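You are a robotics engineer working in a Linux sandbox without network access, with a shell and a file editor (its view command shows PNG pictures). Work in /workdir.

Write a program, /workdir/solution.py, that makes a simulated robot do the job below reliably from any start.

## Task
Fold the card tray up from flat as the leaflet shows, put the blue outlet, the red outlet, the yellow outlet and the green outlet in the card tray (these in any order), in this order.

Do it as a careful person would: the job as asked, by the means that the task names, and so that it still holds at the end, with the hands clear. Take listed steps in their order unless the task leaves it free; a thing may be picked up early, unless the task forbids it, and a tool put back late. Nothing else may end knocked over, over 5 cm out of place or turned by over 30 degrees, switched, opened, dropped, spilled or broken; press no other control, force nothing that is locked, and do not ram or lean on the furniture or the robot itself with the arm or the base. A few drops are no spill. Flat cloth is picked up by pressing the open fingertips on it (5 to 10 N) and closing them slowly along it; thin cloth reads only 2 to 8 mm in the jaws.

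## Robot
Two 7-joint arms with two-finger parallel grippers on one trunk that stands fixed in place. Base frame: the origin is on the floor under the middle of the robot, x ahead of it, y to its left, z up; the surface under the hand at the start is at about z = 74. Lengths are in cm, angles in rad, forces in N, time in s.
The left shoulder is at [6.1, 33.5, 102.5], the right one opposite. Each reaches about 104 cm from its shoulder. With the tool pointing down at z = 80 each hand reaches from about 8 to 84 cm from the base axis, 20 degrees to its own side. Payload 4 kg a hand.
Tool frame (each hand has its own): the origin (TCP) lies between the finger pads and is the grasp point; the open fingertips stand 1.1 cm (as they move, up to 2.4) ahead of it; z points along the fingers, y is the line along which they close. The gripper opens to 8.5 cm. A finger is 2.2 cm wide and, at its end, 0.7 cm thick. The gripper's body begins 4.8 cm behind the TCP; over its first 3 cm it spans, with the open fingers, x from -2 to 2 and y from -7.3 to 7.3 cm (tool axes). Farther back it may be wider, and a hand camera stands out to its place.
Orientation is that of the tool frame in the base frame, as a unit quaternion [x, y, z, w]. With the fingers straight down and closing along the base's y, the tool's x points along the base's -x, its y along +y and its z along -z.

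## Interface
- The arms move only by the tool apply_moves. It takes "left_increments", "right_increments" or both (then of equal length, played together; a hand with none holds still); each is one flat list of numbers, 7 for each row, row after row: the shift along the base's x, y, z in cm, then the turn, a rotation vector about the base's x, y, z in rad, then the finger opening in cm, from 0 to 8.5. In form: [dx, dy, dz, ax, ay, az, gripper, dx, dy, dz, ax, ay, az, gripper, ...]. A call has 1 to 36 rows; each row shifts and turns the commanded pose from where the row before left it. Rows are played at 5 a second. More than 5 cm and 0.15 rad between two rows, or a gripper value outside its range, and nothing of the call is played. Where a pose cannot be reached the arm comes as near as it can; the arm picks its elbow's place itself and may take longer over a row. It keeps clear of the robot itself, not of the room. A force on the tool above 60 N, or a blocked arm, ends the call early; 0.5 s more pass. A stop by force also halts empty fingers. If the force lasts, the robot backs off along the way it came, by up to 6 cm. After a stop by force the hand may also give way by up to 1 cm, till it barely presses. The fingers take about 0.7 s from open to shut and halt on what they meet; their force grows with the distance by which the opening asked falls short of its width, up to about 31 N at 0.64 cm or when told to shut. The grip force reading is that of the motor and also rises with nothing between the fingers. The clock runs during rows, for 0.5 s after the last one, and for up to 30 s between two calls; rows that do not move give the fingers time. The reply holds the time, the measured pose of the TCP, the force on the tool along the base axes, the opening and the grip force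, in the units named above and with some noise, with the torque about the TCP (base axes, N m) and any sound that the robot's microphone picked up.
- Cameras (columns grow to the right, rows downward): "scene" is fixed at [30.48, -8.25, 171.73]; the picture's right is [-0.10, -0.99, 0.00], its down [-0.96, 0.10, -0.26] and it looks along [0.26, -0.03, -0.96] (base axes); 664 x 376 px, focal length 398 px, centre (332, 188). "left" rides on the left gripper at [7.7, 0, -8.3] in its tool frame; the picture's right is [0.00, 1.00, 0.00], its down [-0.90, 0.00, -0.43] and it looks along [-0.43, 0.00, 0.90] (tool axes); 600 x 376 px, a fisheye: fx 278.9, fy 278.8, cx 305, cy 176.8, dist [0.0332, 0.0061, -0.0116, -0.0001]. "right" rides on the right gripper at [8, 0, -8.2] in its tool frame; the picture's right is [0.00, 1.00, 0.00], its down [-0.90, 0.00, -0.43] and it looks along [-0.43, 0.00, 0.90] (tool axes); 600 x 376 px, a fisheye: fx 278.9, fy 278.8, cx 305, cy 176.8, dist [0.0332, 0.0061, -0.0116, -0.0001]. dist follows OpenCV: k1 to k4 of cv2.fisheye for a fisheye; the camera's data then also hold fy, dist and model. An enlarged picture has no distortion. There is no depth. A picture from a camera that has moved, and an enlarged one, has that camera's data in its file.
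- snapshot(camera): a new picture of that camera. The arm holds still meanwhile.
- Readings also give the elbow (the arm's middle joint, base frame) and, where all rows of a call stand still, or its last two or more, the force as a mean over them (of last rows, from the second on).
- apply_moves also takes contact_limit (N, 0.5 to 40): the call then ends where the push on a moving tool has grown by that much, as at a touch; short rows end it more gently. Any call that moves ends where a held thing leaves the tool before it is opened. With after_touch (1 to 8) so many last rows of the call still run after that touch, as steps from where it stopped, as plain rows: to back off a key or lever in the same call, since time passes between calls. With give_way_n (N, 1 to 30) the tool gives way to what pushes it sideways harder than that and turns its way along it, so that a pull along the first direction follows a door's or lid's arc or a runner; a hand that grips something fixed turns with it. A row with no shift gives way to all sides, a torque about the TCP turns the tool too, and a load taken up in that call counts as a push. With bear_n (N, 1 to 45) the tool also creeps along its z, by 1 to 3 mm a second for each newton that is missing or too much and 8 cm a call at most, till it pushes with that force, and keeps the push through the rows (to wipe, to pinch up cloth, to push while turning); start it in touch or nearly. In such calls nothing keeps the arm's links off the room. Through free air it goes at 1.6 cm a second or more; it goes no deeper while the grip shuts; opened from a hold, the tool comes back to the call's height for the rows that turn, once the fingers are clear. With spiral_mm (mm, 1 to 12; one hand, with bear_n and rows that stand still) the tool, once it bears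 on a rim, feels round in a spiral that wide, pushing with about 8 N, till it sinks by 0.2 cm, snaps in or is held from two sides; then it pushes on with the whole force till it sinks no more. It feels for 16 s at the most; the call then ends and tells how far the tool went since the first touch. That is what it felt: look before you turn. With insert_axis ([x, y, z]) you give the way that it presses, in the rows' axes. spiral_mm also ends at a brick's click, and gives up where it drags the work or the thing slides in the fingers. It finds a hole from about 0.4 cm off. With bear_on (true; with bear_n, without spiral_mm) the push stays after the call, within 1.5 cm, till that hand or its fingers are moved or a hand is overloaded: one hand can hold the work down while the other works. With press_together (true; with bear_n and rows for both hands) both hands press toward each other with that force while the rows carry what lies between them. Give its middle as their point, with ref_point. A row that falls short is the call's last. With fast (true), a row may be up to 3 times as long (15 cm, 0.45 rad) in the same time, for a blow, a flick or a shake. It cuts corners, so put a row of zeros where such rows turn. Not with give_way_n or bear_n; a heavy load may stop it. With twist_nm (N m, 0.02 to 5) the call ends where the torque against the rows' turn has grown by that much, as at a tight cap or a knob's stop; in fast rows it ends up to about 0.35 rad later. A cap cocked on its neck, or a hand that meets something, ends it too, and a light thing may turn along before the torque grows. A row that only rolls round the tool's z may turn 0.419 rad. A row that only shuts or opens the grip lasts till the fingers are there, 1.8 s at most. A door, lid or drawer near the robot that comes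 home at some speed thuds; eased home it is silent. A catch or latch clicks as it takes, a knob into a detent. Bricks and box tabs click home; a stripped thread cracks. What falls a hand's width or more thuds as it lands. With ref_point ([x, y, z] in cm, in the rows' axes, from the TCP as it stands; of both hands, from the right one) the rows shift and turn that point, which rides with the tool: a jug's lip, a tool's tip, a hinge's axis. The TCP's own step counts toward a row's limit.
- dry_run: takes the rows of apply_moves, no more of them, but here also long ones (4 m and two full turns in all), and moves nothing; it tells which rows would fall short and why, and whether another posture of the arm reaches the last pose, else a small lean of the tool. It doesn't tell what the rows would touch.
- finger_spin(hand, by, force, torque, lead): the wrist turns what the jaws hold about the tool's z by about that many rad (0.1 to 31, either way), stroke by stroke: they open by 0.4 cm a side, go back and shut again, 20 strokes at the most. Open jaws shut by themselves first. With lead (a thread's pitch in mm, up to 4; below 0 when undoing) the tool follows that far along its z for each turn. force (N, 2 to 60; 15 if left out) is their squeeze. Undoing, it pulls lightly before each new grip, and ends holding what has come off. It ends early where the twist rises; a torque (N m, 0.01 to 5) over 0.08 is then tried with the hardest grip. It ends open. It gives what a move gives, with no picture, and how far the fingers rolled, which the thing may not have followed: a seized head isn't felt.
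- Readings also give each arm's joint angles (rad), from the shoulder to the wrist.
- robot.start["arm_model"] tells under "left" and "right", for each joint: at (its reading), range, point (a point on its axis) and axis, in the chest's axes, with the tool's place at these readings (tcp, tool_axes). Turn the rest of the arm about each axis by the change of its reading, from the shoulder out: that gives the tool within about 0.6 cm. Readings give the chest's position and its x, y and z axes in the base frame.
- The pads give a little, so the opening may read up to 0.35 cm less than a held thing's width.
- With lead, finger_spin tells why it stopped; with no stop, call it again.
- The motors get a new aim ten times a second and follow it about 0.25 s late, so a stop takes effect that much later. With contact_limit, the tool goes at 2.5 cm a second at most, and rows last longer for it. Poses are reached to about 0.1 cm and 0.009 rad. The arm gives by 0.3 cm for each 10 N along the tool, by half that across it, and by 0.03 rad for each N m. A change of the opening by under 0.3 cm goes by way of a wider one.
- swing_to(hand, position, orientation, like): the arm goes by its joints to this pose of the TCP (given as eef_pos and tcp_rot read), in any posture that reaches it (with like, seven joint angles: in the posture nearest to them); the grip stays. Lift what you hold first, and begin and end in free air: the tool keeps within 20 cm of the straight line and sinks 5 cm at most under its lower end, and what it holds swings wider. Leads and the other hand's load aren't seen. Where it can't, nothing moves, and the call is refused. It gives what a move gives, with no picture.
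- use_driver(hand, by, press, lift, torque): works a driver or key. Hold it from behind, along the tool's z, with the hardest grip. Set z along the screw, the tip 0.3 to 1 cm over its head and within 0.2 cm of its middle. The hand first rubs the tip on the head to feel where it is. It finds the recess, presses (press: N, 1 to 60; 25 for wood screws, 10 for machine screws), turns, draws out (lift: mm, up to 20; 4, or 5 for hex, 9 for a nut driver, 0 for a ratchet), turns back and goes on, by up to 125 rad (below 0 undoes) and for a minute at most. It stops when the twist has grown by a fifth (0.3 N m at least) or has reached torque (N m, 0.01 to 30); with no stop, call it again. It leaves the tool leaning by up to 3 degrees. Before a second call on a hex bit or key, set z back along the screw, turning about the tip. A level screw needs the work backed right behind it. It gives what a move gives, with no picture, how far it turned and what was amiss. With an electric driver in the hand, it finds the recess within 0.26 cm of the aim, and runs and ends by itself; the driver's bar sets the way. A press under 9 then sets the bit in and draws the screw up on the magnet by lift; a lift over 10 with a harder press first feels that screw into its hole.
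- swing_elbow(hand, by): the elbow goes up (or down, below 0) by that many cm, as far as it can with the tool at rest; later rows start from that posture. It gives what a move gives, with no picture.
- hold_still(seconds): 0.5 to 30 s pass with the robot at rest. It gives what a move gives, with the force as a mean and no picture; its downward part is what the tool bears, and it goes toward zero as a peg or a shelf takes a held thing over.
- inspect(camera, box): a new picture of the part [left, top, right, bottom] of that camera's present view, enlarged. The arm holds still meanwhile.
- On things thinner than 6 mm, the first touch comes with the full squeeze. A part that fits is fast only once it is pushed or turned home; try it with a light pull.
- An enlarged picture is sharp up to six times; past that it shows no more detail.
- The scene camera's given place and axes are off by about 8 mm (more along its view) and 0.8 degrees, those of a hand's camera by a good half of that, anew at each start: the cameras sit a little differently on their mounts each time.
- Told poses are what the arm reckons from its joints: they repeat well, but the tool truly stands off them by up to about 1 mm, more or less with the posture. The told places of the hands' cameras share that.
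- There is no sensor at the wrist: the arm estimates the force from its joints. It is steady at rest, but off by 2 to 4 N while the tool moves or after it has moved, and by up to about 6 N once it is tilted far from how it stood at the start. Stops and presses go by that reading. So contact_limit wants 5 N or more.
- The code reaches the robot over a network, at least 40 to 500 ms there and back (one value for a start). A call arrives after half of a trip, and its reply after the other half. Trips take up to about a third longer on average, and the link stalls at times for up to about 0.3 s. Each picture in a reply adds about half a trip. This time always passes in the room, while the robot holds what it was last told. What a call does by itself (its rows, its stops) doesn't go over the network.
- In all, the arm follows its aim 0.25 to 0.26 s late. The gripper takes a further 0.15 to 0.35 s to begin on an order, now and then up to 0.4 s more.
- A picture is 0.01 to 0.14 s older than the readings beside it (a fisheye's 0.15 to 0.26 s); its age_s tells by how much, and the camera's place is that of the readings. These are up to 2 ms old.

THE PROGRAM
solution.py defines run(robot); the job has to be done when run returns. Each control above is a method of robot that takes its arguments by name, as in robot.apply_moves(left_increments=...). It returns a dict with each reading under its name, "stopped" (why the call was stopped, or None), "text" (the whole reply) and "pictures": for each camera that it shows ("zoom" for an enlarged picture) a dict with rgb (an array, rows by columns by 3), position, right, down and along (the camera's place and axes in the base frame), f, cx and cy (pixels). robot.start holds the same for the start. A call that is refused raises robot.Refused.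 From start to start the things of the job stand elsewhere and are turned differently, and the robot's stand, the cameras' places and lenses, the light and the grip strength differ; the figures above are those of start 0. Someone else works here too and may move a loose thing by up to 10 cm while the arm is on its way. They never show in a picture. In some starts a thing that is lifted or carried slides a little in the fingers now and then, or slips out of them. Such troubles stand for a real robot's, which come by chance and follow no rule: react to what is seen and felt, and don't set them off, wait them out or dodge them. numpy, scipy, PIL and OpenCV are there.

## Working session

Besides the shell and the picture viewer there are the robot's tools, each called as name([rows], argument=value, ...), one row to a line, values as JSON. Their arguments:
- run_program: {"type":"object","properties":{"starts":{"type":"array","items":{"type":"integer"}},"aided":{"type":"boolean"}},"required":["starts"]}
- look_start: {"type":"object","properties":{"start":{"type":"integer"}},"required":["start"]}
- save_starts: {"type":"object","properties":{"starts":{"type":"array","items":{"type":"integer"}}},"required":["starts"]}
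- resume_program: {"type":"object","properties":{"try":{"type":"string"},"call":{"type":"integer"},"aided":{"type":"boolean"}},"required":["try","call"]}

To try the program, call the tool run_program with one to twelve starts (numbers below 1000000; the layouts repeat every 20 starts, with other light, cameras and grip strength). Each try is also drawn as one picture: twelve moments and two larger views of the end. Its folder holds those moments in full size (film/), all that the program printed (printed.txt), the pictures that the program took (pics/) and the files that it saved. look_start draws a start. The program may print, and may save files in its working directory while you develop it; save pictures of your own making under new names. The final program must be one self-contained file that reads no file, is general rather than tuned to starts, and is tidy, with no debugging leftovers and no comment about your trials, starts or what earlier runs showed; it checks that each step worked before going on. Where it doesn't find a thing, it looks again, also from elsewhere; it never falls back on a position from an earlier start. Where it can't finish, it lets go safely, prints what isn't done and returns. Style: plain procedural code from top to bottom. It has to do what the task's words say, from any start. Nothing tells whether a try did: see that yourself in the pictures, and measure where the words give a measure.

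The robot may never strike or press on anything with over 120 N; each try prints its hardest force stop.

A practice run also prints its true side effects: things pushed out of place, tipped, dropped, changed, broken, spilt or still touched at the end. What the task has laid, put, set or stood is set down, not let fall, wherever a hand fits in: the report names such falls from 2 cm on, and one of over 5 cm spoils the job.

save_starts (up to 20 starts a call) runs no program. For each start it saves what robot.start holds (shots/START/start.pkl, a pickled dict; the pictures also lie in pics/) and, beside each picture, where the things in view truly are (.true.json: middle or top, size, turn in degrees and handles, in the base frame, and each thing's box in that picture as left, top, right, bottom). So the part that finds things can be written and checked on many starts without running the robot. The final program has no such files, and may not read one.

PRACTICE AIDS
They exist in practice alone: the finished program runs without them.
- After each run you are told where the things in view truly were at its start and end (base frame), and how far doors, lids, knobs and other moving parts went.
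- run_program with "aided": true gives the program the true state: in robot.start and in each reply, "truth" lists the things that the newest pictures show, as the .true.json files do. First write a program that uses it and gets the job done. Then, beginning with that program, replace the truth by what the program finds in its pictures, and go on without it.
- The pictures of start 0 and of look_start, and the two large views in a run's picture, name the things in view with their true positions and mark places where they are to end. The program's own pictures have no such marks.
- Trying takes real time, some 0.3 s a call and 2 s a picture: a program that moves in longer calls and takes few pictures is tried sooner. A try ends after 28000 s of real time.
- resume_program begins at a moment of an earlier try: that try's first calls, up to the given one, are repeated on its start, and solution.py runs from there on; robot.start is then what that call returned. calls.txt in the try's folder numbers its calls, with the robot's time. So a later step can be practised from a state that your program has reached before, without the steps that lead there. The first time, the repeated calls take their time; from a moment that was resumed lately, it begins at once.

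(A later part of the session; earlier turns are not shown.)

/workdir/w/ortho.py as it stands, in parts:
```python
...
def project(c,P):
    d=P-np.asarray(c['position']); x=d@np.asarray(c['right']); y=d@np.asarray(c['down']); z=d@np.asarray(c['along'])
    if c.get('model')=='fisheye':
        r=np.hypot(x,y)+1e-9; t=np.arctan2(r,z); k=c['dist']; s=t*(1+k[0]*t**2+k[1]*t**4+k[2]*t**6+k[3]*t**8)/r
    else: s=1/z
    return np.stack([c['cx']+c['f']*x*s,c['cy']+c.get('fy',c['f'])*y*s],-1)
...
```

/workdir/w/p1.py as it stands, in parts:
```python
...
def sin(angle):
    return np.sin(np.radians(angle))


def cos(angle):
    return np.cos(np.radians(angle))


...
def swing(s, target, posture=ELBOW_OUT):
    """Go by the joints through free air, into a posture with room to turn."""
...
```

run_program(starts=[20,24,27,39], aided=true)

```text
start 20: the program ran to its end; ended at 56 s after 40 calls; force stops 0; side effects: none; picture: runs/030_start20/film.png
truly, at the start (base frame, cm): card tray middle [49.2, -6.3, 74.1], turned -57.0 degrees; blue outlet middle [69.3, 11.7, 76.9], turned -44.0 degrees; card tray inside top [49.5, -6.0, 74.3], turned -57.0 degrees; red outlet middle [70.5, -10.8, 76.9], turned -93.0 degrees; yellow outlet middle [72.0, -19.6, 76.9], turned 168.0 degrees; green outlet middle [73.7, -30.9, 76.9], turned -110.0 degrees; card tray left back ear middle [50.1, 10.5, 74.1], turned to 0.0 degrees (shut 90.0, open 0.0); card tray left wall top middle [39.4, 8.8, 74.1], turned to 0.0 degrees (shut 90.0, open 0.0); card tray left outer wall middle [41.4, 5.7, 74.1], turned to 0.0 degrees (shut 90.0, open 0.0); card tray right front ear middle [48.2, -23.0, 74.1], turned to 0.0 degrees (shut 90.0, open 0.0); card tray left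 inner wall middle [37.3, 11.9, 74.1], turned to 0.0 degrees (shut 90.0, open 0.0); card tray right wall top middle [59.0, -21.3, 74.1], turned to 0.0 degrees (shut 90.0, open 0.0); card tray right outer wall middle [57.0, -18.2, 74.1], turned to 0.0 degrees (shut 90.0, open 0.0); card tray right inner wall middle [61.0, -24.4, 74.1], turned to 0.0 degrees (shut 90.0, open 0.0); card tray left front ear middle [33.5, -0.4, 74.1], turned to 0.0 degrees (shut 90.0, open 0.0); card tray back wall middle [57.6, -0.8, 74.1], turned to 0.0 degrees (shut 90.0, open 0.0)
truly, at the end (base frame, cm): card tray middle [49.2, -6.3, 74.1], turned -57.0 degrees; blue outlet middle [69.3, 11.7, 76.9], turned -44.0 degrees; card tray inside top [49.5, -6.0, 74.3], turned -57.0 degrees; red outlet middle [70.5, -10.8, 76.9], turned -93.0 degrees; yellow outlet middle [72.0, -19.6, 76.9], turned 168.0 degrees; green outlet middle [73.7, -30.9, 76.9], turned -110.0 degrees; card tray right inner wall middle [61.0, -24.4, 74.1], turned to 0.0 degrees (shut 90.0, open 0.0); card tray right wall top middle [59.0, -21.3, 74.1], turned to 0.0 degrees (shut 90.0, open 0.0); card tray right outer wall middle [57.0, -18.2, 74.1], turned to 0.0 degrees (shut 90.0, open 0.0); card tray right back ear middle [64.9, -12.2, 74.1], turned to 0.0 degrees (shut 90.0, open 0.0); card tray right front ear middle [48.2, -23.0, 74.1], turned to 0.0 degrees (shut 90.0, open 0.0); card tray leaflet middle [90.4, -11.5, 87.3], turned -92.0 degrees; card tray left inner wall middle [37.3, 11.9, 74.1], turned to 0.0 degrees (shut 90.0, open 0.0); card tray left back ear middle [50.1, 10.5, 74.1], turned to 0.0 degrees (shut 90.0, open 0.0); card tray back wall middle [57.6, -0.8, 74.1], turned to 0.0 degrees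 (shut 90.0, open 0.0); lamp barrel middle [60.4, -63.5, 75.6], turned -90.0 degrees
truly, parts that move: card tray left back ear turns from 90 (shut) to 0 (open) degrees: 0 at the start, 0 to 0 on the way, 0 at the end; card tray left wall top turns from 90 (shut) to 0 (open) degrees: 0 at the start, 0 to 0 on the way, 0 at the end; card tray left outer wall turns from 90 (shut) to 0 (open) degrees: 0 at the start, 0 to 0 on the way, 0 at the end; card tray right front ear turns from 90 (shut) to 0 (open) degrees: 0 at the start, 0 to 0 on the way, 0 at the end; card tray left inner wall turns from 90 (shut) to 0 (open) degrees: 0 at the start, 0 to 0 on the way, 0 at the end; card tray right wall top turns from 90 (shut) to 0 (open) degrees: 0 at the start, 0 to 0 on the way, 0 at the end; card tray right outer wall turns from 90 (shut) to 0 (open) degrees: 0 at the start, 0 to 0 on the way, 0 at the end; card tray right inner wall turns from 90 (shut) to 0 (open) degrees: 0 at the start, 0 to 0 on the way, 0 at the end
survey 1 [-0.6, 0.7, -1.6, 1.4, 0.8, 1.7, 2.2] survey -1 [-0.6, 0.7, -1.6, 1.4, 0.8, 1.7, 2.2] c1 1 [-0.6, 0.9, -1.5, 1.6, 0.9, 1.5, 2.2] c1 -1 [-0.2, 0.9, -1.4, 1.5, 0.8, 1.5, 2.0] c2 1 [-0.3, 0.5, -0.7, 1.6, 0.3, 1.2, -0.5] c2 -1 [0.1, 0.5, -0.6, 1.5, 0.3, 1.2, -0.7] c3 1 [-0.0, 0.6, -0.6, 1.6, 0.4, 1.0, -0.8] c4 1 [-0.3, 0.7, -1.1, 1.6, 0.6, 1.3, 0.7] c3 -1 [0.3, 0.7, -0.6, 1.4, 0.4, 1.1, -0.9] c4 -1 [0.0, 0.7, -1.0, 1.4, 0.6, 1.3, 0.5] blue -1 [0.0, 1.2, -1.2, 0.8, 1.1, 1.6, 2.4] red 1 [0.1, 1.2, -1.2, 0.7, 1.1, 1.7, 2.4] yellow 1 [-0.1, 1.2, -1.3, 0.9, 1.1, 1.6, 2.5] green 1 [-0.4, 1.2, -1.3, 0.9, 1.1, 1.6, 2.6]

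start 24: the program ran to its end; ended at 60 s after 40 calls; force stops 0; side effects: none; picture: runs/030_start24/film.png
truly, at the start (base frame, cm): card tray middle [38.5, 1.5, 74.1], turned -70.0 degrees; blue outlet middle [60.3, 24.1, 76.9], turned 143.0 degrees; card tray inside top [38.9, 1.6, 74.3], turned -70.0 degrees; red outlet middle [62.6, 8.7, 76.9], turned 91.0 degrees; yellow outlet middle [60.7, -6.5, 76.9], turned 153.0 degrees; green outlet middle [74.0, -16.4, 76.9], turned 139.0 degrees; card tray left back ear middle [43.3, 17.6, 74.1], turned to 0.0 degrees (shut 90.0, open 0.0); card tray back wall middle [48.0, 4.9, 74.1], turned to 0.0 degrees (shut 90.0, open 0.0); card tray left outer wall middle [33.7, 14.9, 74.1], turned to 0.0 degrees (shut 90.0, open 0.0); card tray left wall top middle [32.5, 18.4, 74.1], turned to 0.0 degrees (shut 90.0, open 0.0); card tray right wall top middle [44.6, -15.4, 74.1], turned to 0.0 degrees (shut 90.0, open 0.0); card tray right inner wall middle [45.8, -18.9, 74.1], turned to 0.0 degrees (shut 90.0, open 0.0); card tray right outer wall middle [43.3, -11.9, 74.1], turned to 0.0 degrees (shut 90.0, open 0.0); card tray left inner wall middle [31.2, 21.9, 74.1], turned to 0.0 degrees (shut 90.0, open 0.0); card tray right front ear middle [33.7, -14.5, 74.1], turned to 0.0 degrees (shut 90.0, open 0.0); card tray right back ear middle [52.4, -7.8, 74.1], turned to 0.0 degrees (shut 90.0, open 0.0)
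truly, at the end (base frame, cm): card tray middle [38.5, 1.5, 74.1], turned -70.0 degrees; blue outlet middle [60.3, 24.1, 76.9], turned 143.0 degrees; card tray inside top [38.9, 1.6, 74.3], turned -70.0 degrees; red outlet middle [62.6, 8.7, 76.9], turned 91.0 degrees; yellow outlet middle [60.7, -6.5, 76.9], turned 153.0 degrees; green outlet middle [74.0, -16.4, 76.9], turned 139.0 degrees; card tray right back ear middle [52.4, -7.8, 74.1], turned to 0.0 degrees (shut 90.0, open 0.0); card tray right inner wall middle [45.8, -18.9, 74.1], turned to 0.0 degrees (shut 90.0, open 0.0); card tray right wall top middle [44.6, -15.4, 74.1], turned to 0.0 degrees (shut 90.0, open 0.0); card tray right outer wall middle [43.3, -11.9, 74.1], turned to 0.0 degrees (shut 90.0, open 0.0); card tray left back ear middle [43.3, 17.6, 74.1], turned to 0.0 degrees (shut 90.0, open 0.0); card tray left inner wall middle [31.2, 21.9, 74.1], turned to 0.0 degrees (shut 90.0, open 0.0); card tray left wall top middle [32.5, 18.4, 74.1], turned to 0.0 degrees (shut 90.0, open 0.0); card tray leaflet middle [80.2, 14.1, 87.3], turned -93.0 degrees; card tray back wall middle [48.0, 4.9, 74.1], turned to 0.0 degrees (shut 90.0, open 0.0); card tray left outer wall middle [33.7, 14.9, 74.1], turned to 0.0 degrees (shut 90.0, open 0.0)
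truly, parts that move: card tray left back ear turns from 90 (shut) to 0 (open) degrees: 0 at the start, 0 to 0 on the way, 0 at the end; card tray back wall turns from 90 (shut) to 0 (open) degrees: 0 at the start, 0 to 0 on the way, 0 at the end; card tray left outer wall turns from 90 (shut) to 0 (open) degrees: 0 at the start, 0 to 0 on the way, 0 at the end; card tray left wall top turns from 90 (shut) to 0 (open) degrees: 0 at the start, 0 to 0 on the way, 0 at the end; card tray right wall top turns from 90 (shut) to 0 (open) degrees: 0 at the start, 0 to 0 on the way, 0 at the end; card tray right inner wall turns from 90 (shut) to 0 (open) degrees: 0 at the start, 0 to 0 on the way, 0 at the end; card tray right outer wall turns from 90 (shut) to 0 (open) degrees: 0 at the start, 0 to 0 on the way, 0 at the end; card tray left inner wall turns from 90 (shut) to 0 (open) degrees: 0 at the start, 0 to 0 on the way, 0 at the end
survey 1 [-0.6, 0.7, -1.6, 1.4, 0.8, 1.7, 2.2] survey -1 [-0.6, 0.7, -1.6, 1.4, 0.8, 1.7, 2.2] c1 1 [-0.5, 0.7, -1.6, 1.8, 0.7, 1.4, 1.9] c1 -1 [-0.6, 0.7, -1.6, 1.9, 0.7, 1.4, 2.0] c2 1 [-0.1, 0.3, -0.7, 1.8, 0.2, 1.1, -0.7] c2 -1 [-0.3, 0.3, -0.8, 1.9, 0.2, 1.1, -0.6] c3 1 [0.2, 0.5, -0.7, 1.8, 0.4, 1.0, -1.1] c4 1 [-0.2, 0.6, -1.2, 1.8, 0.6, 1.2, 0.4] c3 -1 [0.1, 0.5, -0.7, 1.9, 0.4, 0.9, -1.0] c4 -1 [-0.3, 0.6, -1.2, 1.8, 0.6, 1.2, 0.4] blue -1 [-0.4, 1.1, -1.5, 1.4, 1.1, 1.6, 2.2] red -1 [-0.0, 1.2, -1.4, 1.1, 1.1, 1.6, 2.1] yellow 1 [-0.0, 1.2, -1.4, 1.1, 1.1, 1.6, 2.1] green 1 [-0.1, 1.2, -1.4, 0.8, 1.2, 1.7, 2.4]

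start 27: the program ran to its end; ended at 57 s after 40 calls; force stops 0; side effects: none; picture: runs/030_start27/film.png
truly, at the start (base frame, cm): card tray middle [58.7, 8.0, 74.1], turned -93.0 degrees; blue outlet middle [75.1, 2.6, 76.9], turned 87.0 degrees; card tray inside top [59.1, 8.0, 74.3], turned -93.0 degrees; red outlet middle [79.5, 11.8, 76.9], turned 38.0 degrees; yellow outlet middle [77.6, -9.4, 76.9], turned 68.0 degrees; green outlet middle [68.8, -16.4, 76.9], turned 85.0 degrees; card tray right inner wall middle [57.6, -13.7, 74.2], turned to 0.0 degrees (shut 90.0, open 0.0); card tray right wall top middle [57.8, -10.0, 74.2], turned to 0.0 degrees (shut 90.0, open 0.0); card tray right front ear middle [48.1, -5.0, 74.1], turned to 0.0 degrees (shut 90.0, open 0.0); card tray right outer wall middle [58.0, -6.3, 74.2], turned to 0.0 degrees (shut 90.0, open 0.0); card tray left front ear middle [49.4, 21.9, 74.1], turned to 0.0 degrees (shut 90.0, open 0.0); card tray right back ear middle [67.9, -6.0, 74.1], turned to 0.0 degrees (shut 90.0, open 0.0); card tray front wall middle [48.6, 8.5, 74.1], turned to 0.0 degrees (shut 90.0, open 0.0); lamp barrel middle [65.4, -48.5, 75.6], turned -90.0 degrees; card tray left outer wall middle [59.4, 22.2, 74.1], turned to 0.0 degrees (shut 90.0, open 0.0); card tray left wall top middle [59.6, 25.9, 74.1], turned to 0.0 degrees (shut 90.0, open 0.0)
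truly, at the end (base frame, cm): card tray middle [58.7, 8.0, 74.1], turned -93.0 degrees; blue outlet middle [75.1, 2.6, 76.9], turned 87.0 degrees; card tray inside top [59.1, 8.0, 74.3], turned -93.0 degrees; red outlet middle [79.5, 11.8, 76.9], turned 38.0 degrees; yellow outlet middle [77.6, -9.4, 76.9], turned 68.0 degrees; green outlet middle [68.8, -16.4, 76.9], turned 85.0 degrees; card tray right inner wall middle [57.6, -13.7, 74.2], turned to 0.0 degrees (shut 90.0, open 0.0); card tray right back ear middle [67.9, -6.0, 74.1], turned to 0.0 degrees (shut 90.0, open 0.0); card tray right wall top middle [57.8, -10.0, 74.2], turned to 0.0 degrees (shut 90.0, open 0.0); card tray right outer wall middle [58.0, -6.3, 74.2], turned to 0.0 degrees (shut 90.0, open 0.0); card tray right front ear middle [48.1, -5.0, 74.1], turned to 0.0 degrees (shut 90.0, open 0.0); card tray back wall middle [68.7, 7.5, 74.1], turned to -0.0 degrees (shut 90.0, open 0.0); card tray left front ear middle [49.4, 21.9, 74.1], turned to 0.0 degrees (shut 90.0, open 0.0); card tray left inner wall middle [59.7, 29.6, 74.1], turned to 0.0 degrees (shut 90.0, open 0.0); card tray left wall top middle [59.6, 25.9, 74.1], turned to 0.0 degrees (shut 90.0, open 0.0); card tray left outer wall middle [59.4, 22.2, 74.1], turned to 0.0 degrees (shut 90.0, open 0.0)
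truly, parts that move: card tray right inner wall turns from 90 (shut) to 0 (open) degrees: 0 at the start, 0 to 0 on the way, 0 at the end; card tray right wall top turns from 90 (shut) to 0 (open) degrees: 0 at the start, 0 to 0 on the way, 0 at the end; card tray right front ear turns from 90 (shut) to 0 (open) degrees: 0 at the start, 0 to 0 on the way, 0 at the end; card tray right outer wall turns from 90 (shut) to 0 (open) degrees: 0 at the start, 0 to 0 on the way, 0 at the end; card tray left front ear turns from 90 (shut) to 0 (open) degrees: 0 at the start, 0 to 0 on the way, 0 at the end; card tray right back ear turns from 90 (shut) to 0 (open) degrees: 0 at the start, 0 to 0 on the way, 0 at the end; card tray front wall turns from 90 (shut) to 0 (open) degrees: 0 at the start, 0 to 0 on the way, 0 at the end; card tray left outer wall turns from 90 (shut) to 0 (open) degrees: 0 at the start, 0 to 0 on the way, 0 at the end
survey 1 [-0.5, 0.7, -1.6, 1.4, 0.8, 1.7, 2.2] survey -1 [-0.6, 0.7, -1.6, 1.4, 0.8, 1.7, 2.2] c1 1 [-0.1, 1.0, -1.3, 1.1, 1.0, 1.6, 2.2] c1 -1 [-0.5, 1.0, -1.4, 1.3, 1.0, 1.6, 2.4] c2 1 [0.1, 0.8, -0.7, 1.1, 0.5, 1.4, -0.7] c2 -1 [-0.3, 0.7, -0.7, 1.3, 0.4, 1.4, -0.4] c3 1 [0.3, 1.0, -0.7, 1.0, 0.5, 1.4, -0.8] c4 1 [0.1, 0.9, -1.0, 1.0, 0.7, 1.5, 0.7] c3 -1 [-0.0, 0.8, -0.7, 1.3, 0.5, 1.2, -0.7] c4 -1 [-0.3, 0.8, -1.1, 1.3, 0.7, 1.4, 0.8] blue -1 [0.3, 1.2, -1.2, 0.4, 1.1, 1.7, 2.5] red -1 [0.0, 1.2, -1.3, 0.7, 1.1, 1.6, 2.4] yellow 1 [0.1, 1.2, -1.2, 0.7, 1.1, 1.7, 2.4] green 1 [-0.1, 1.1, -1.2, 0.9, 1.0, 1.6, 2.4]

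start 39: the program ran to its end; ended at 53 s after 40 calls; force stops 0; side effects: none; picture: runs/030_start39/film.png
truly, at the start (base frame, cm): card tray middle [36.8, 7.4, 74.1], turned -66.0 degrees; blue outlet middle [62.3, 17.2, 76.9], turned 44.0 degrees; card tray inside top [37.2, 7.5, 74.3], turned -66.0 degrees; red outlet middle [64.7, 31.6, 76.9], turned -84.0 degrees; yellow outlet middle [65.3, -2.1, 76.9], turned 97.0 degrees; green outlet middle [68.2, -11.2, 76.9], turned 4.0 degrees; card tray right wall top middle [44.1, -9.1, 74.1], turned to 0.0 degrees (shut 90.0, open 0.0); card tray right outer wall middle [42.6, -5.7, 74.1], turned to 0.0 degrees (shut 90.0, open 0.0); card tray right inner wall middle [45.5, -12.5, 74.1], turned to 0.0 degrees (shut 90.0, open 0.0); card tray right back ear middle [51.3, -1.0, 74.1], turned to 0.0 degrees (shut 90.0, open 0.0); card tray right front ear middle [33.2, -9.0, 74.1], turned to 0.0 degrees (shut 90.0, open 0.0); card tray left back ear middle [40.5, 23.7, 74.1], turned to 0.0 degrees (shut 90.0, open 0.0); card tray back wall middle [46.1, 11.4, 74.1], turned to 0.0 degrees (shut 90.0, open 0.0); card tray front wall middle [27.6, 3.4, 74.1], turned to 0.0 degrees (shut 90.0, open 0.0); card tray left outer wall middle [31.1, 20.4, 74.1], turned to 0.0 degrees (shut 90.0, open 0.0); card tray left wall top middle [29.6, 23.9, 74.1], turned to 0.0 degrees (shut 90.0, open 0.0)
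truly, at the end (base frame, cm): card tray middle [36.8, 7.4, 74.1], turned -66.0 degrees; blue outlet middle [62.3, 17.2, 76.9], turned 44.0 degrees; card tray inside top [37.2, 7.5, 74.3], turned -66.0 degrees; red outlet middle [64.7, 31.6, 76.9], turned -84.0 degrees; yellow outlet middle [65.3, -2.1, 76.9], turned 97.0 degrees; green outlet middle [68.2, -11.2, 76.9], turned 4.0 degrees; card tray right back ear middle [51.3, -1.0, 74.1], turned to 0.0 degrees (shut 90.0, open 0.0); card tray right inner wall middle [45.5, -12.5, 74.1], turned to 0.0 degrees (shut 90.0, open 0.0); card tray leaflet middle [84.7, 8.6, 87.3], turned -84.0 degrees; card tray right wall top middle [44.1, -9.1, 74.1], turned to 0.0 degrees (shut 90.0, open 0.0); card tray left back ear middle [40.5, 23.7, 74.1], turned to 0.0 degrees (shut 90.0, open 0.0); card tray right outer wall middle [42.6, -5.7, 74.1], turned to 0.0 degrees (shut 90.0, open 0.0); card tray left inner wall middle [28.2, 27.2, 74.1], turned to 0.0 degrees (shut 90.0, open 0.0); card tray left wall top middle [29.6, 23.9, 74.1], turned to 0.0 degrees (shut 90.0, open 0.0); card tray left outer wall middle [31.1, 20.4, 74.1], turned to 0.0 degrees (shut 90.0, open 0.0); card tray back wall middle [46.1, 11.4, 74.1], turned to 0.0 degrees (shut 90.0, open 0.0)
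truly, parts that move: card tray right wall top turns from 90 (shut) to 0 (open) degrees: 0 at the start, 0 to 0 on the way, 0 at the end; card tray right outer wall turns from 90 (shut) to 0 (open) degrees: 0 at the start, 0 to 0 on the way, 0 at the end; card tray right inner wall turns from 90 (shut) to 0 (open) degrees: 0 at the start, 0 to 0 on the way, 0 at the end; card tray right back ear turns from 90 (shut) to 0 (open) degrees: 0 at the start, 0 to 0 on the way, 0 at the end; card tray right front ear turns from 90 (shut) to 0 (open) degrees: 0 at the start, 0 to 0 on the way, 0 at the end; card tray left back ear turns from 90 (shut) to 0 (open) degrees: 0 at the start, 0 to 0 on the way, 0 at the end; card tray back wall turns from 90 (shut) to 0 (open) degrees: 0 at the start, 0 to 0 on the way, 0 at the end; card tray front wall turns from 90 (shut) to 0 (open) degrees: 0 at the start, 0 to 0 on the way, 0 at the end
survey 1 [-0.6, 0.7, -1.6, 1.4, 0.8, 1.7, 2.2] survey -1 [-0.6, 0.7, -1.6, 1.4, 0.8, 1.7, 2.2] c1 1 [-0.3, 0.7, -1.5, 1.8, 0.7, 1.4, 1.8] c1 -1 [-0.8, 0.7, -1.7, 2.0, 0.7, 1.4, 2.0] c2 1 [0.1, 0.3, -0.7, 1.8, 0.2, 1.1, -0.8] c2 -1 [-0.6, 0.2, -0.9, 2.0, 0.2, 1.1, -0.4] c3 1 [0.4, 0.6, -0.6, 1.7, 0.4, 1.0, -1.1] c4 1 [0.0, 0.6, -1.1, 1.7, 0.6, 1.2, 0.3] c3 -1 [-0.1, 0.4, -0.8, 2.0, 0.4, 0.9, -0.9] c4 -1 [-0.6, 0.5, -1.4, 1.9, 0.6, 1.2, 0.5] blue -1 [-0.2, 1.2, -1.5, 1.2, 1.2, 1.7, 2.2] red -1 [-0.5, 1.2, -1.6, 1.2, 1.2, 1.7, 2.4] yellow 1 [0.2, 1.2, -1.3, 0.8, 1.2, 1.7, 2.2] green 1 [-0.0, 1.2, -1.4, 0.8, 1.1, 1.7, 2.3]
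```

```bash
cd /workdir
python3 - <<'E'
import pickle,numpy as np,cv2
D=pickle.load(open('runs/030_start24/data.pkl','rb'))
ims=[d['pic']['rgb'][:,:,::-1] for d in D if d['s']==1 and d['label'] in('survey','c1','c2','c3','c4')]+[D[1]['pic']['rgb'][:,:,::-1]]
cv2.imwrite('w/a.png',np.vstack([np.hstack(ims[i:i+2]) for i in (0,2,4)]))
Z=[]
for n in (20,24,27,39):
    D=pickle.load(open(f'runs/030_start{n}/data.pkl','rb'))
    Z.append(np.hstack([cv2.resize(d['zoom']['rgb'][:,:,::-1],(300,300),interpolation=cv2.INTER_AREA) for d in D if 'zoom' in d]))
    print([d['truth'][d['label']+' outlet']['yaw'] for d in D if 'zoom' in d], D[-1]['truth'].get('card tray leaflet'))
print({k:(v.shape if k=='rgb' else v) for k,v in D[-1]['zoom'].items()})
cv2.imwrite('w/g.png',np.vstack(Z))
E
```

```text
[-44.0, -93.0, 168.0, -110.0] {'name': 'card tray leaflet', 'centre': [90.4, -11.5, 87.3], 'size': [42.0, 19.3, 26.5], 'yaw': -92.0, 'tilt': 0, 'foot_top_z': [74.0, 100.5]}
[143.0, 91.0, 153.0, 139.0] {'name': 'card tray leaflet', 'centre': [80.2, 14.1, 87.3], 'size': [42.0, 19.3, 26.5], 'yaw': -93.0, 'tilt': 0, 'foot_top_z': [74.0, 100.5]}
[87.0, 38.0, 68.0, 85.0] None
[44.0, -84.0, 97.0, 4.0] {'name': 'card tray leaflet', 'centre': [84.7, 8.6, 87.3], 'size': [42.0, 19.3, 26.5], 'yaw': -84.0, 'tilt': 0, 'foot_top_z': [74.0, 100.5]}
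{'position': array([ 58.51, -11.15,  99.36]), 'right': array([0.0063, 1.    , 0.0046]), 'down': array([ 0.9004, -0.0077,  0.4349]), 'along': array([ 0.4349,  0.0014, -0.9005]), 'f': 850.9, 'cx': 299.8, 'cy': 393.4, 'age_s': 0.191, 'rgb': (600, 600, 3)}
```

View /workdir/w/a.png

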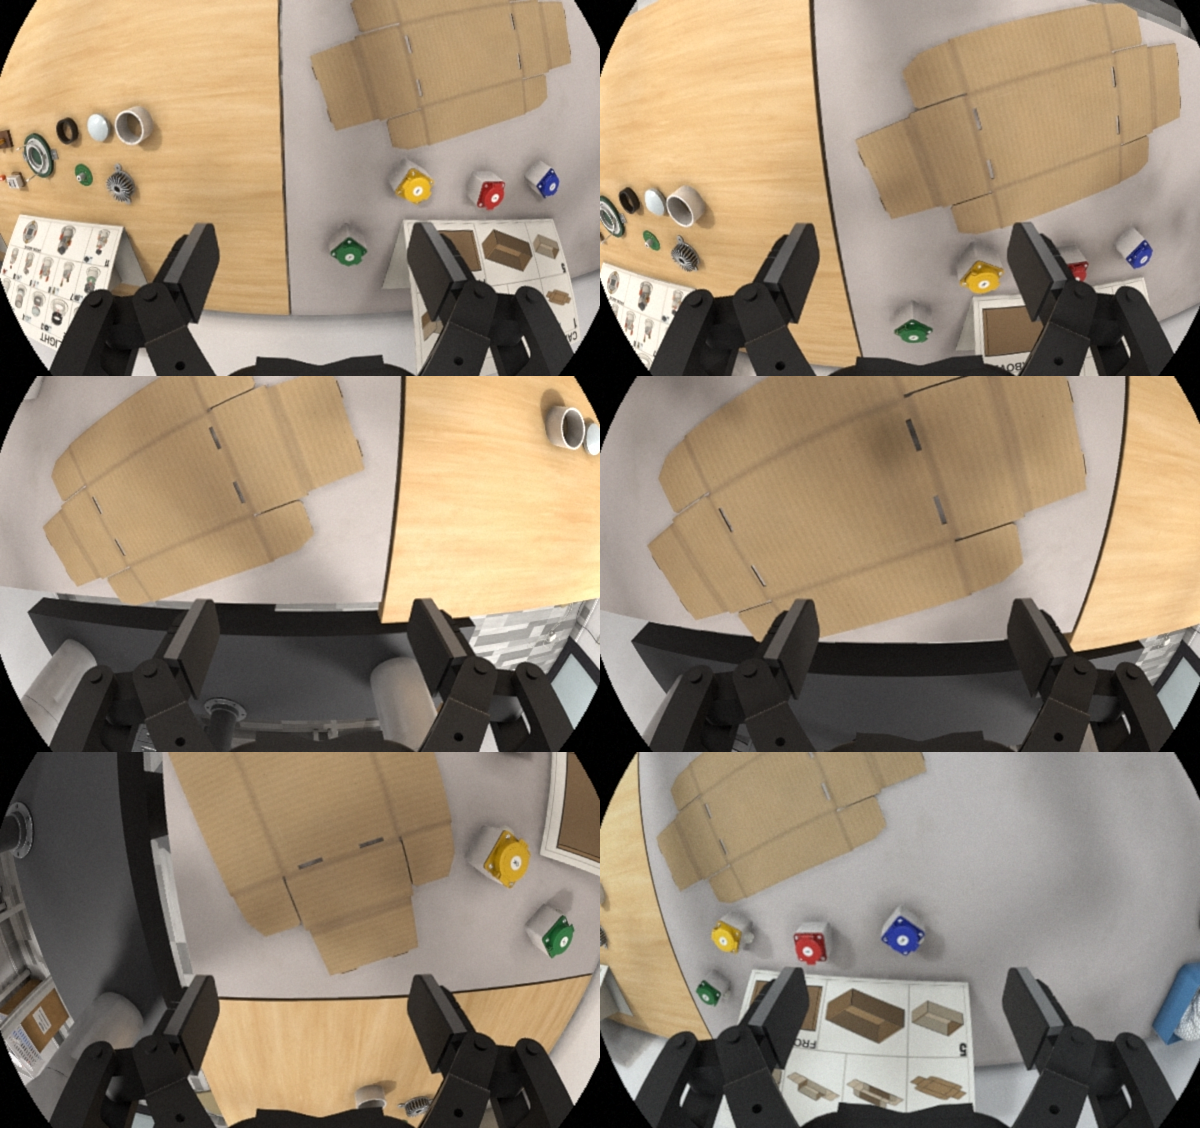

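View /workdir/w/g.png

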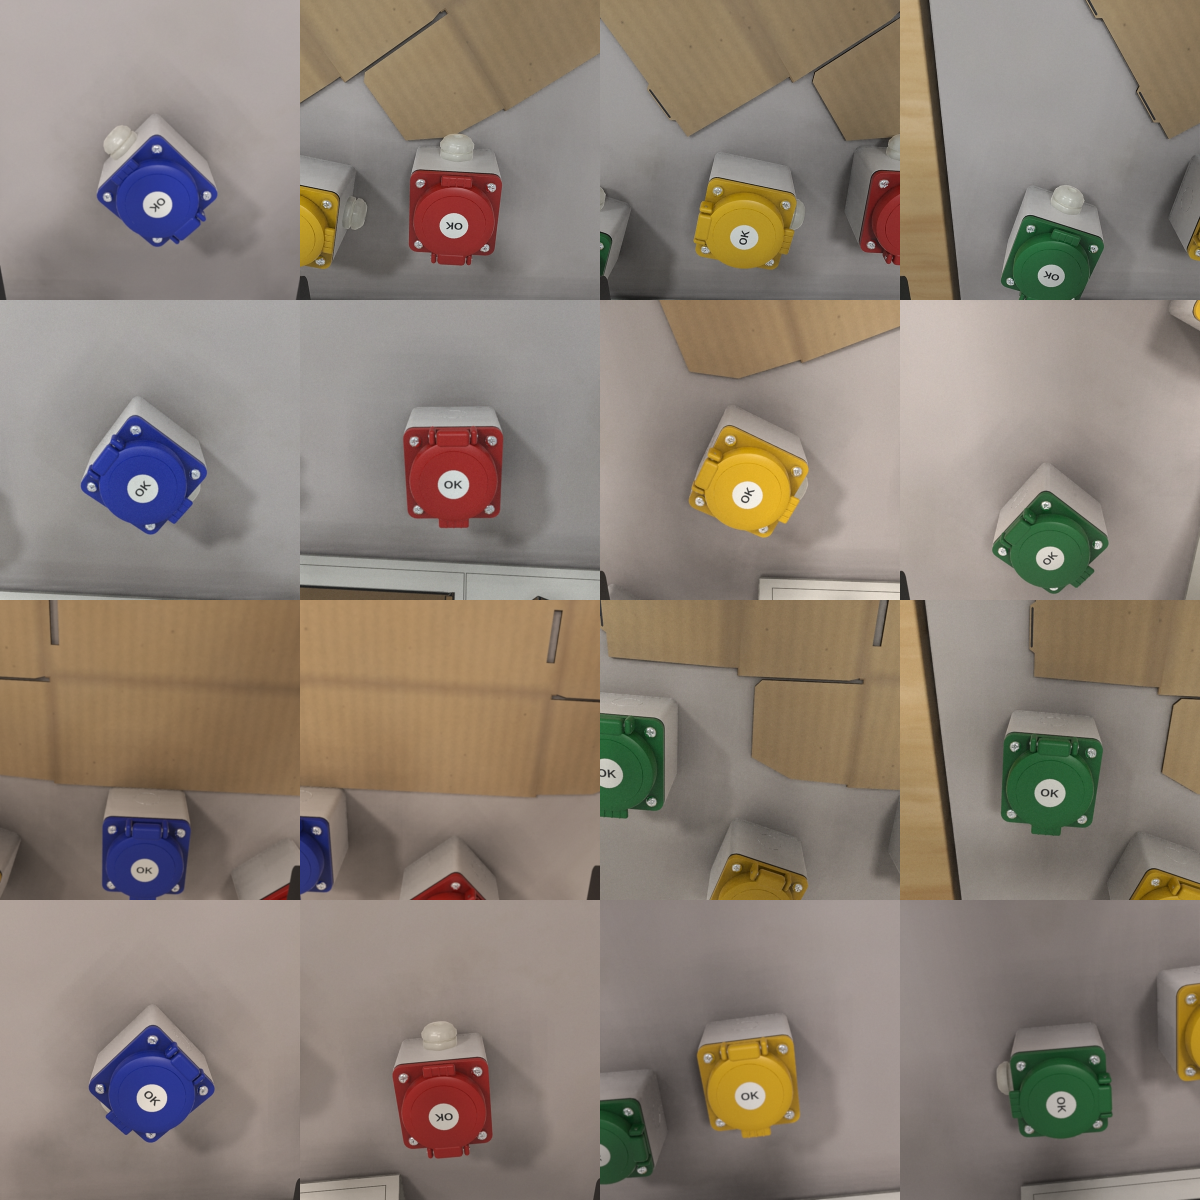

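```bash
cd /workdir/w; cat > t4.py <<'E'
import pickle,json,numpy as np,cv2
from ortho import project
np.set_printoptions(suppress=True,precision=2,linewidth=200)
def items():
    for n in range(20):
        st=pickle.load(open(f'../shots/{n}/start.pkl','rb'))
        T={t['name']:t for c in('scene','left','right') for t in json.load(open(f'../shots/{n}/pics/000_{c}.true.json'))['things']}
        for h in('left','right'): yield n,h,st['pictures'][h],T
if __name__=='__main__':
  rows=[];C={c:[] for c in('blue','red','yellow','green')}
  for n,h,p,T in items():
    t=T['card tray'];a=np.radians(t['yaw']);R=np.array([[np.cos(a),-np.sin(a),0],[np.sin(a),np.cos(a),0],[0,0,1]]);o=np.r_[t['centre'][:2],74.3]
    im=cv2.GaussianBlur(p['rgb'].astype(np.float32),(0,0),1)
    def col(P):
        q=project(p,P).round().astype(int);k=(q[:,0]>30)&(q[:,0]<570)&(q[:,1]>0)&(q[:,1]<376)
        c=im[q[k,1],q[k,0]];return c[c.max(1)>60]
    g=lambda us,vs:np.array([[u,v,0] for u in us for v in vs])@R.T+o
    card=col(g(np.arange(-22,22.),np.arange(-5,6.)));tab=col(g(np.r_[-25:-19,19:25],np.r_[-12:-8,9:13]))
    f=lambda c:np.log((c[:,0]+1)/(c[:,2]+1)); f2=lambda c:np.log((c[:,1]+1)/np.sqrt((c[:,0]+1)*(c[:,2]+1)))
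    if len(card)>50 and len(tab)>20: rows.append([*np.percentile(f(card),[10,50,90]),np.median(f(tab)),np.median(f(card))-np.median(f(tab)),np.median(f2(card)),np.median(f2(tab)),np.median(card.max(1)),np.median(tab.max(1))])
    for c in C:
        o2=np.r_[T[c+' outlet']['centre'][:2],79.6];th=np.arange(0,6.28,.3)
        x=col(o2+1.4*np.c_[np.cos(th),np.sin(th),0*th])
        if len(x)>18: C[c].append(cv2.cvtColor(np.median(x,0).astype(np.float32)[None,None]/255,cv2.COLOR_RGB2HSV)[0,0])
  rows=np.array(rows);print(len(rows));print(np.percentile(rows,[0,10,50,90,100],axis=0))
  for c in C:
    x=np.array(C[c]); 
    if c=='red': x[:,0]=(x[:,0]+180)%360-180
    print(c,len(x),np.percentile(x,[0,10,50,90,100],axis=0).T.round(2).tolist())
  print({k:v for k,v in p.items() if k!='rgb'})
E
python3 t4.py
```

```text
40
[[  0.36   0.38   0.4    0.     0.36   0.03  -0.04 127.24 131.12]
 [  0.43   0.45   0.47   0.09   0.36   0.05  -0.01 132.45 142.3 ]
 [  0.5    0.52   0.54   0.15   0.38   0.07   0.   162.92 173.32]
 [  0.58   0.61   0.63   0.22   0.39   0.08   0.02 189.19 204.26]
 [  0.62   0.63   0.66   0.26   0.4    0.09   0.02 213.06 227.64]]
blue 33 [[231.84, 232.33, 235.23, 256.84, 329.1], [0.07, 0.13, 0.54, 0.65, 0.69], [0.33, 0.41, 0.48, 0.62, 0.7]]
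red 34 [[1.76, 2.14, 3.8, 7.13, 31.56], [0.19, 0.5, 0.69, 0.75, 0.76], [0.25, 0.48, 0.6, 0.73, 0.82]]
yellow 31 [[27.65, 38.36, 42.71, 44.62, 50.27], [0.33, 0.54, 0.76, 0.83, 0.84], [0.59, 0.64, 0.81, 0.96, 0.99]]
green 40 [[46.09, 84.83, 124.44, 134.0, 138.09], [0.16, 0.22, 0.43, 0.55, 0.59], [0.32, 0.36, 0.45, 0.59, 0.86]]
{'position': array([ 36.49, -12.46, 115.74]), 'right': array([-0.,  1., -0.]), 'down': array([0.9 , 0.  , 0.43]), 'along': array([ 0.43, -0.  , -0.9 ]), 'f': 278.9, 'cx': 305.0, 'cy': 176.8, 'fy': 278.8, 'dist': array([ 0.03,  0.01, -0.01, -0.  ]), 'model': 'fisheye', 'age_s': 0.224}
```

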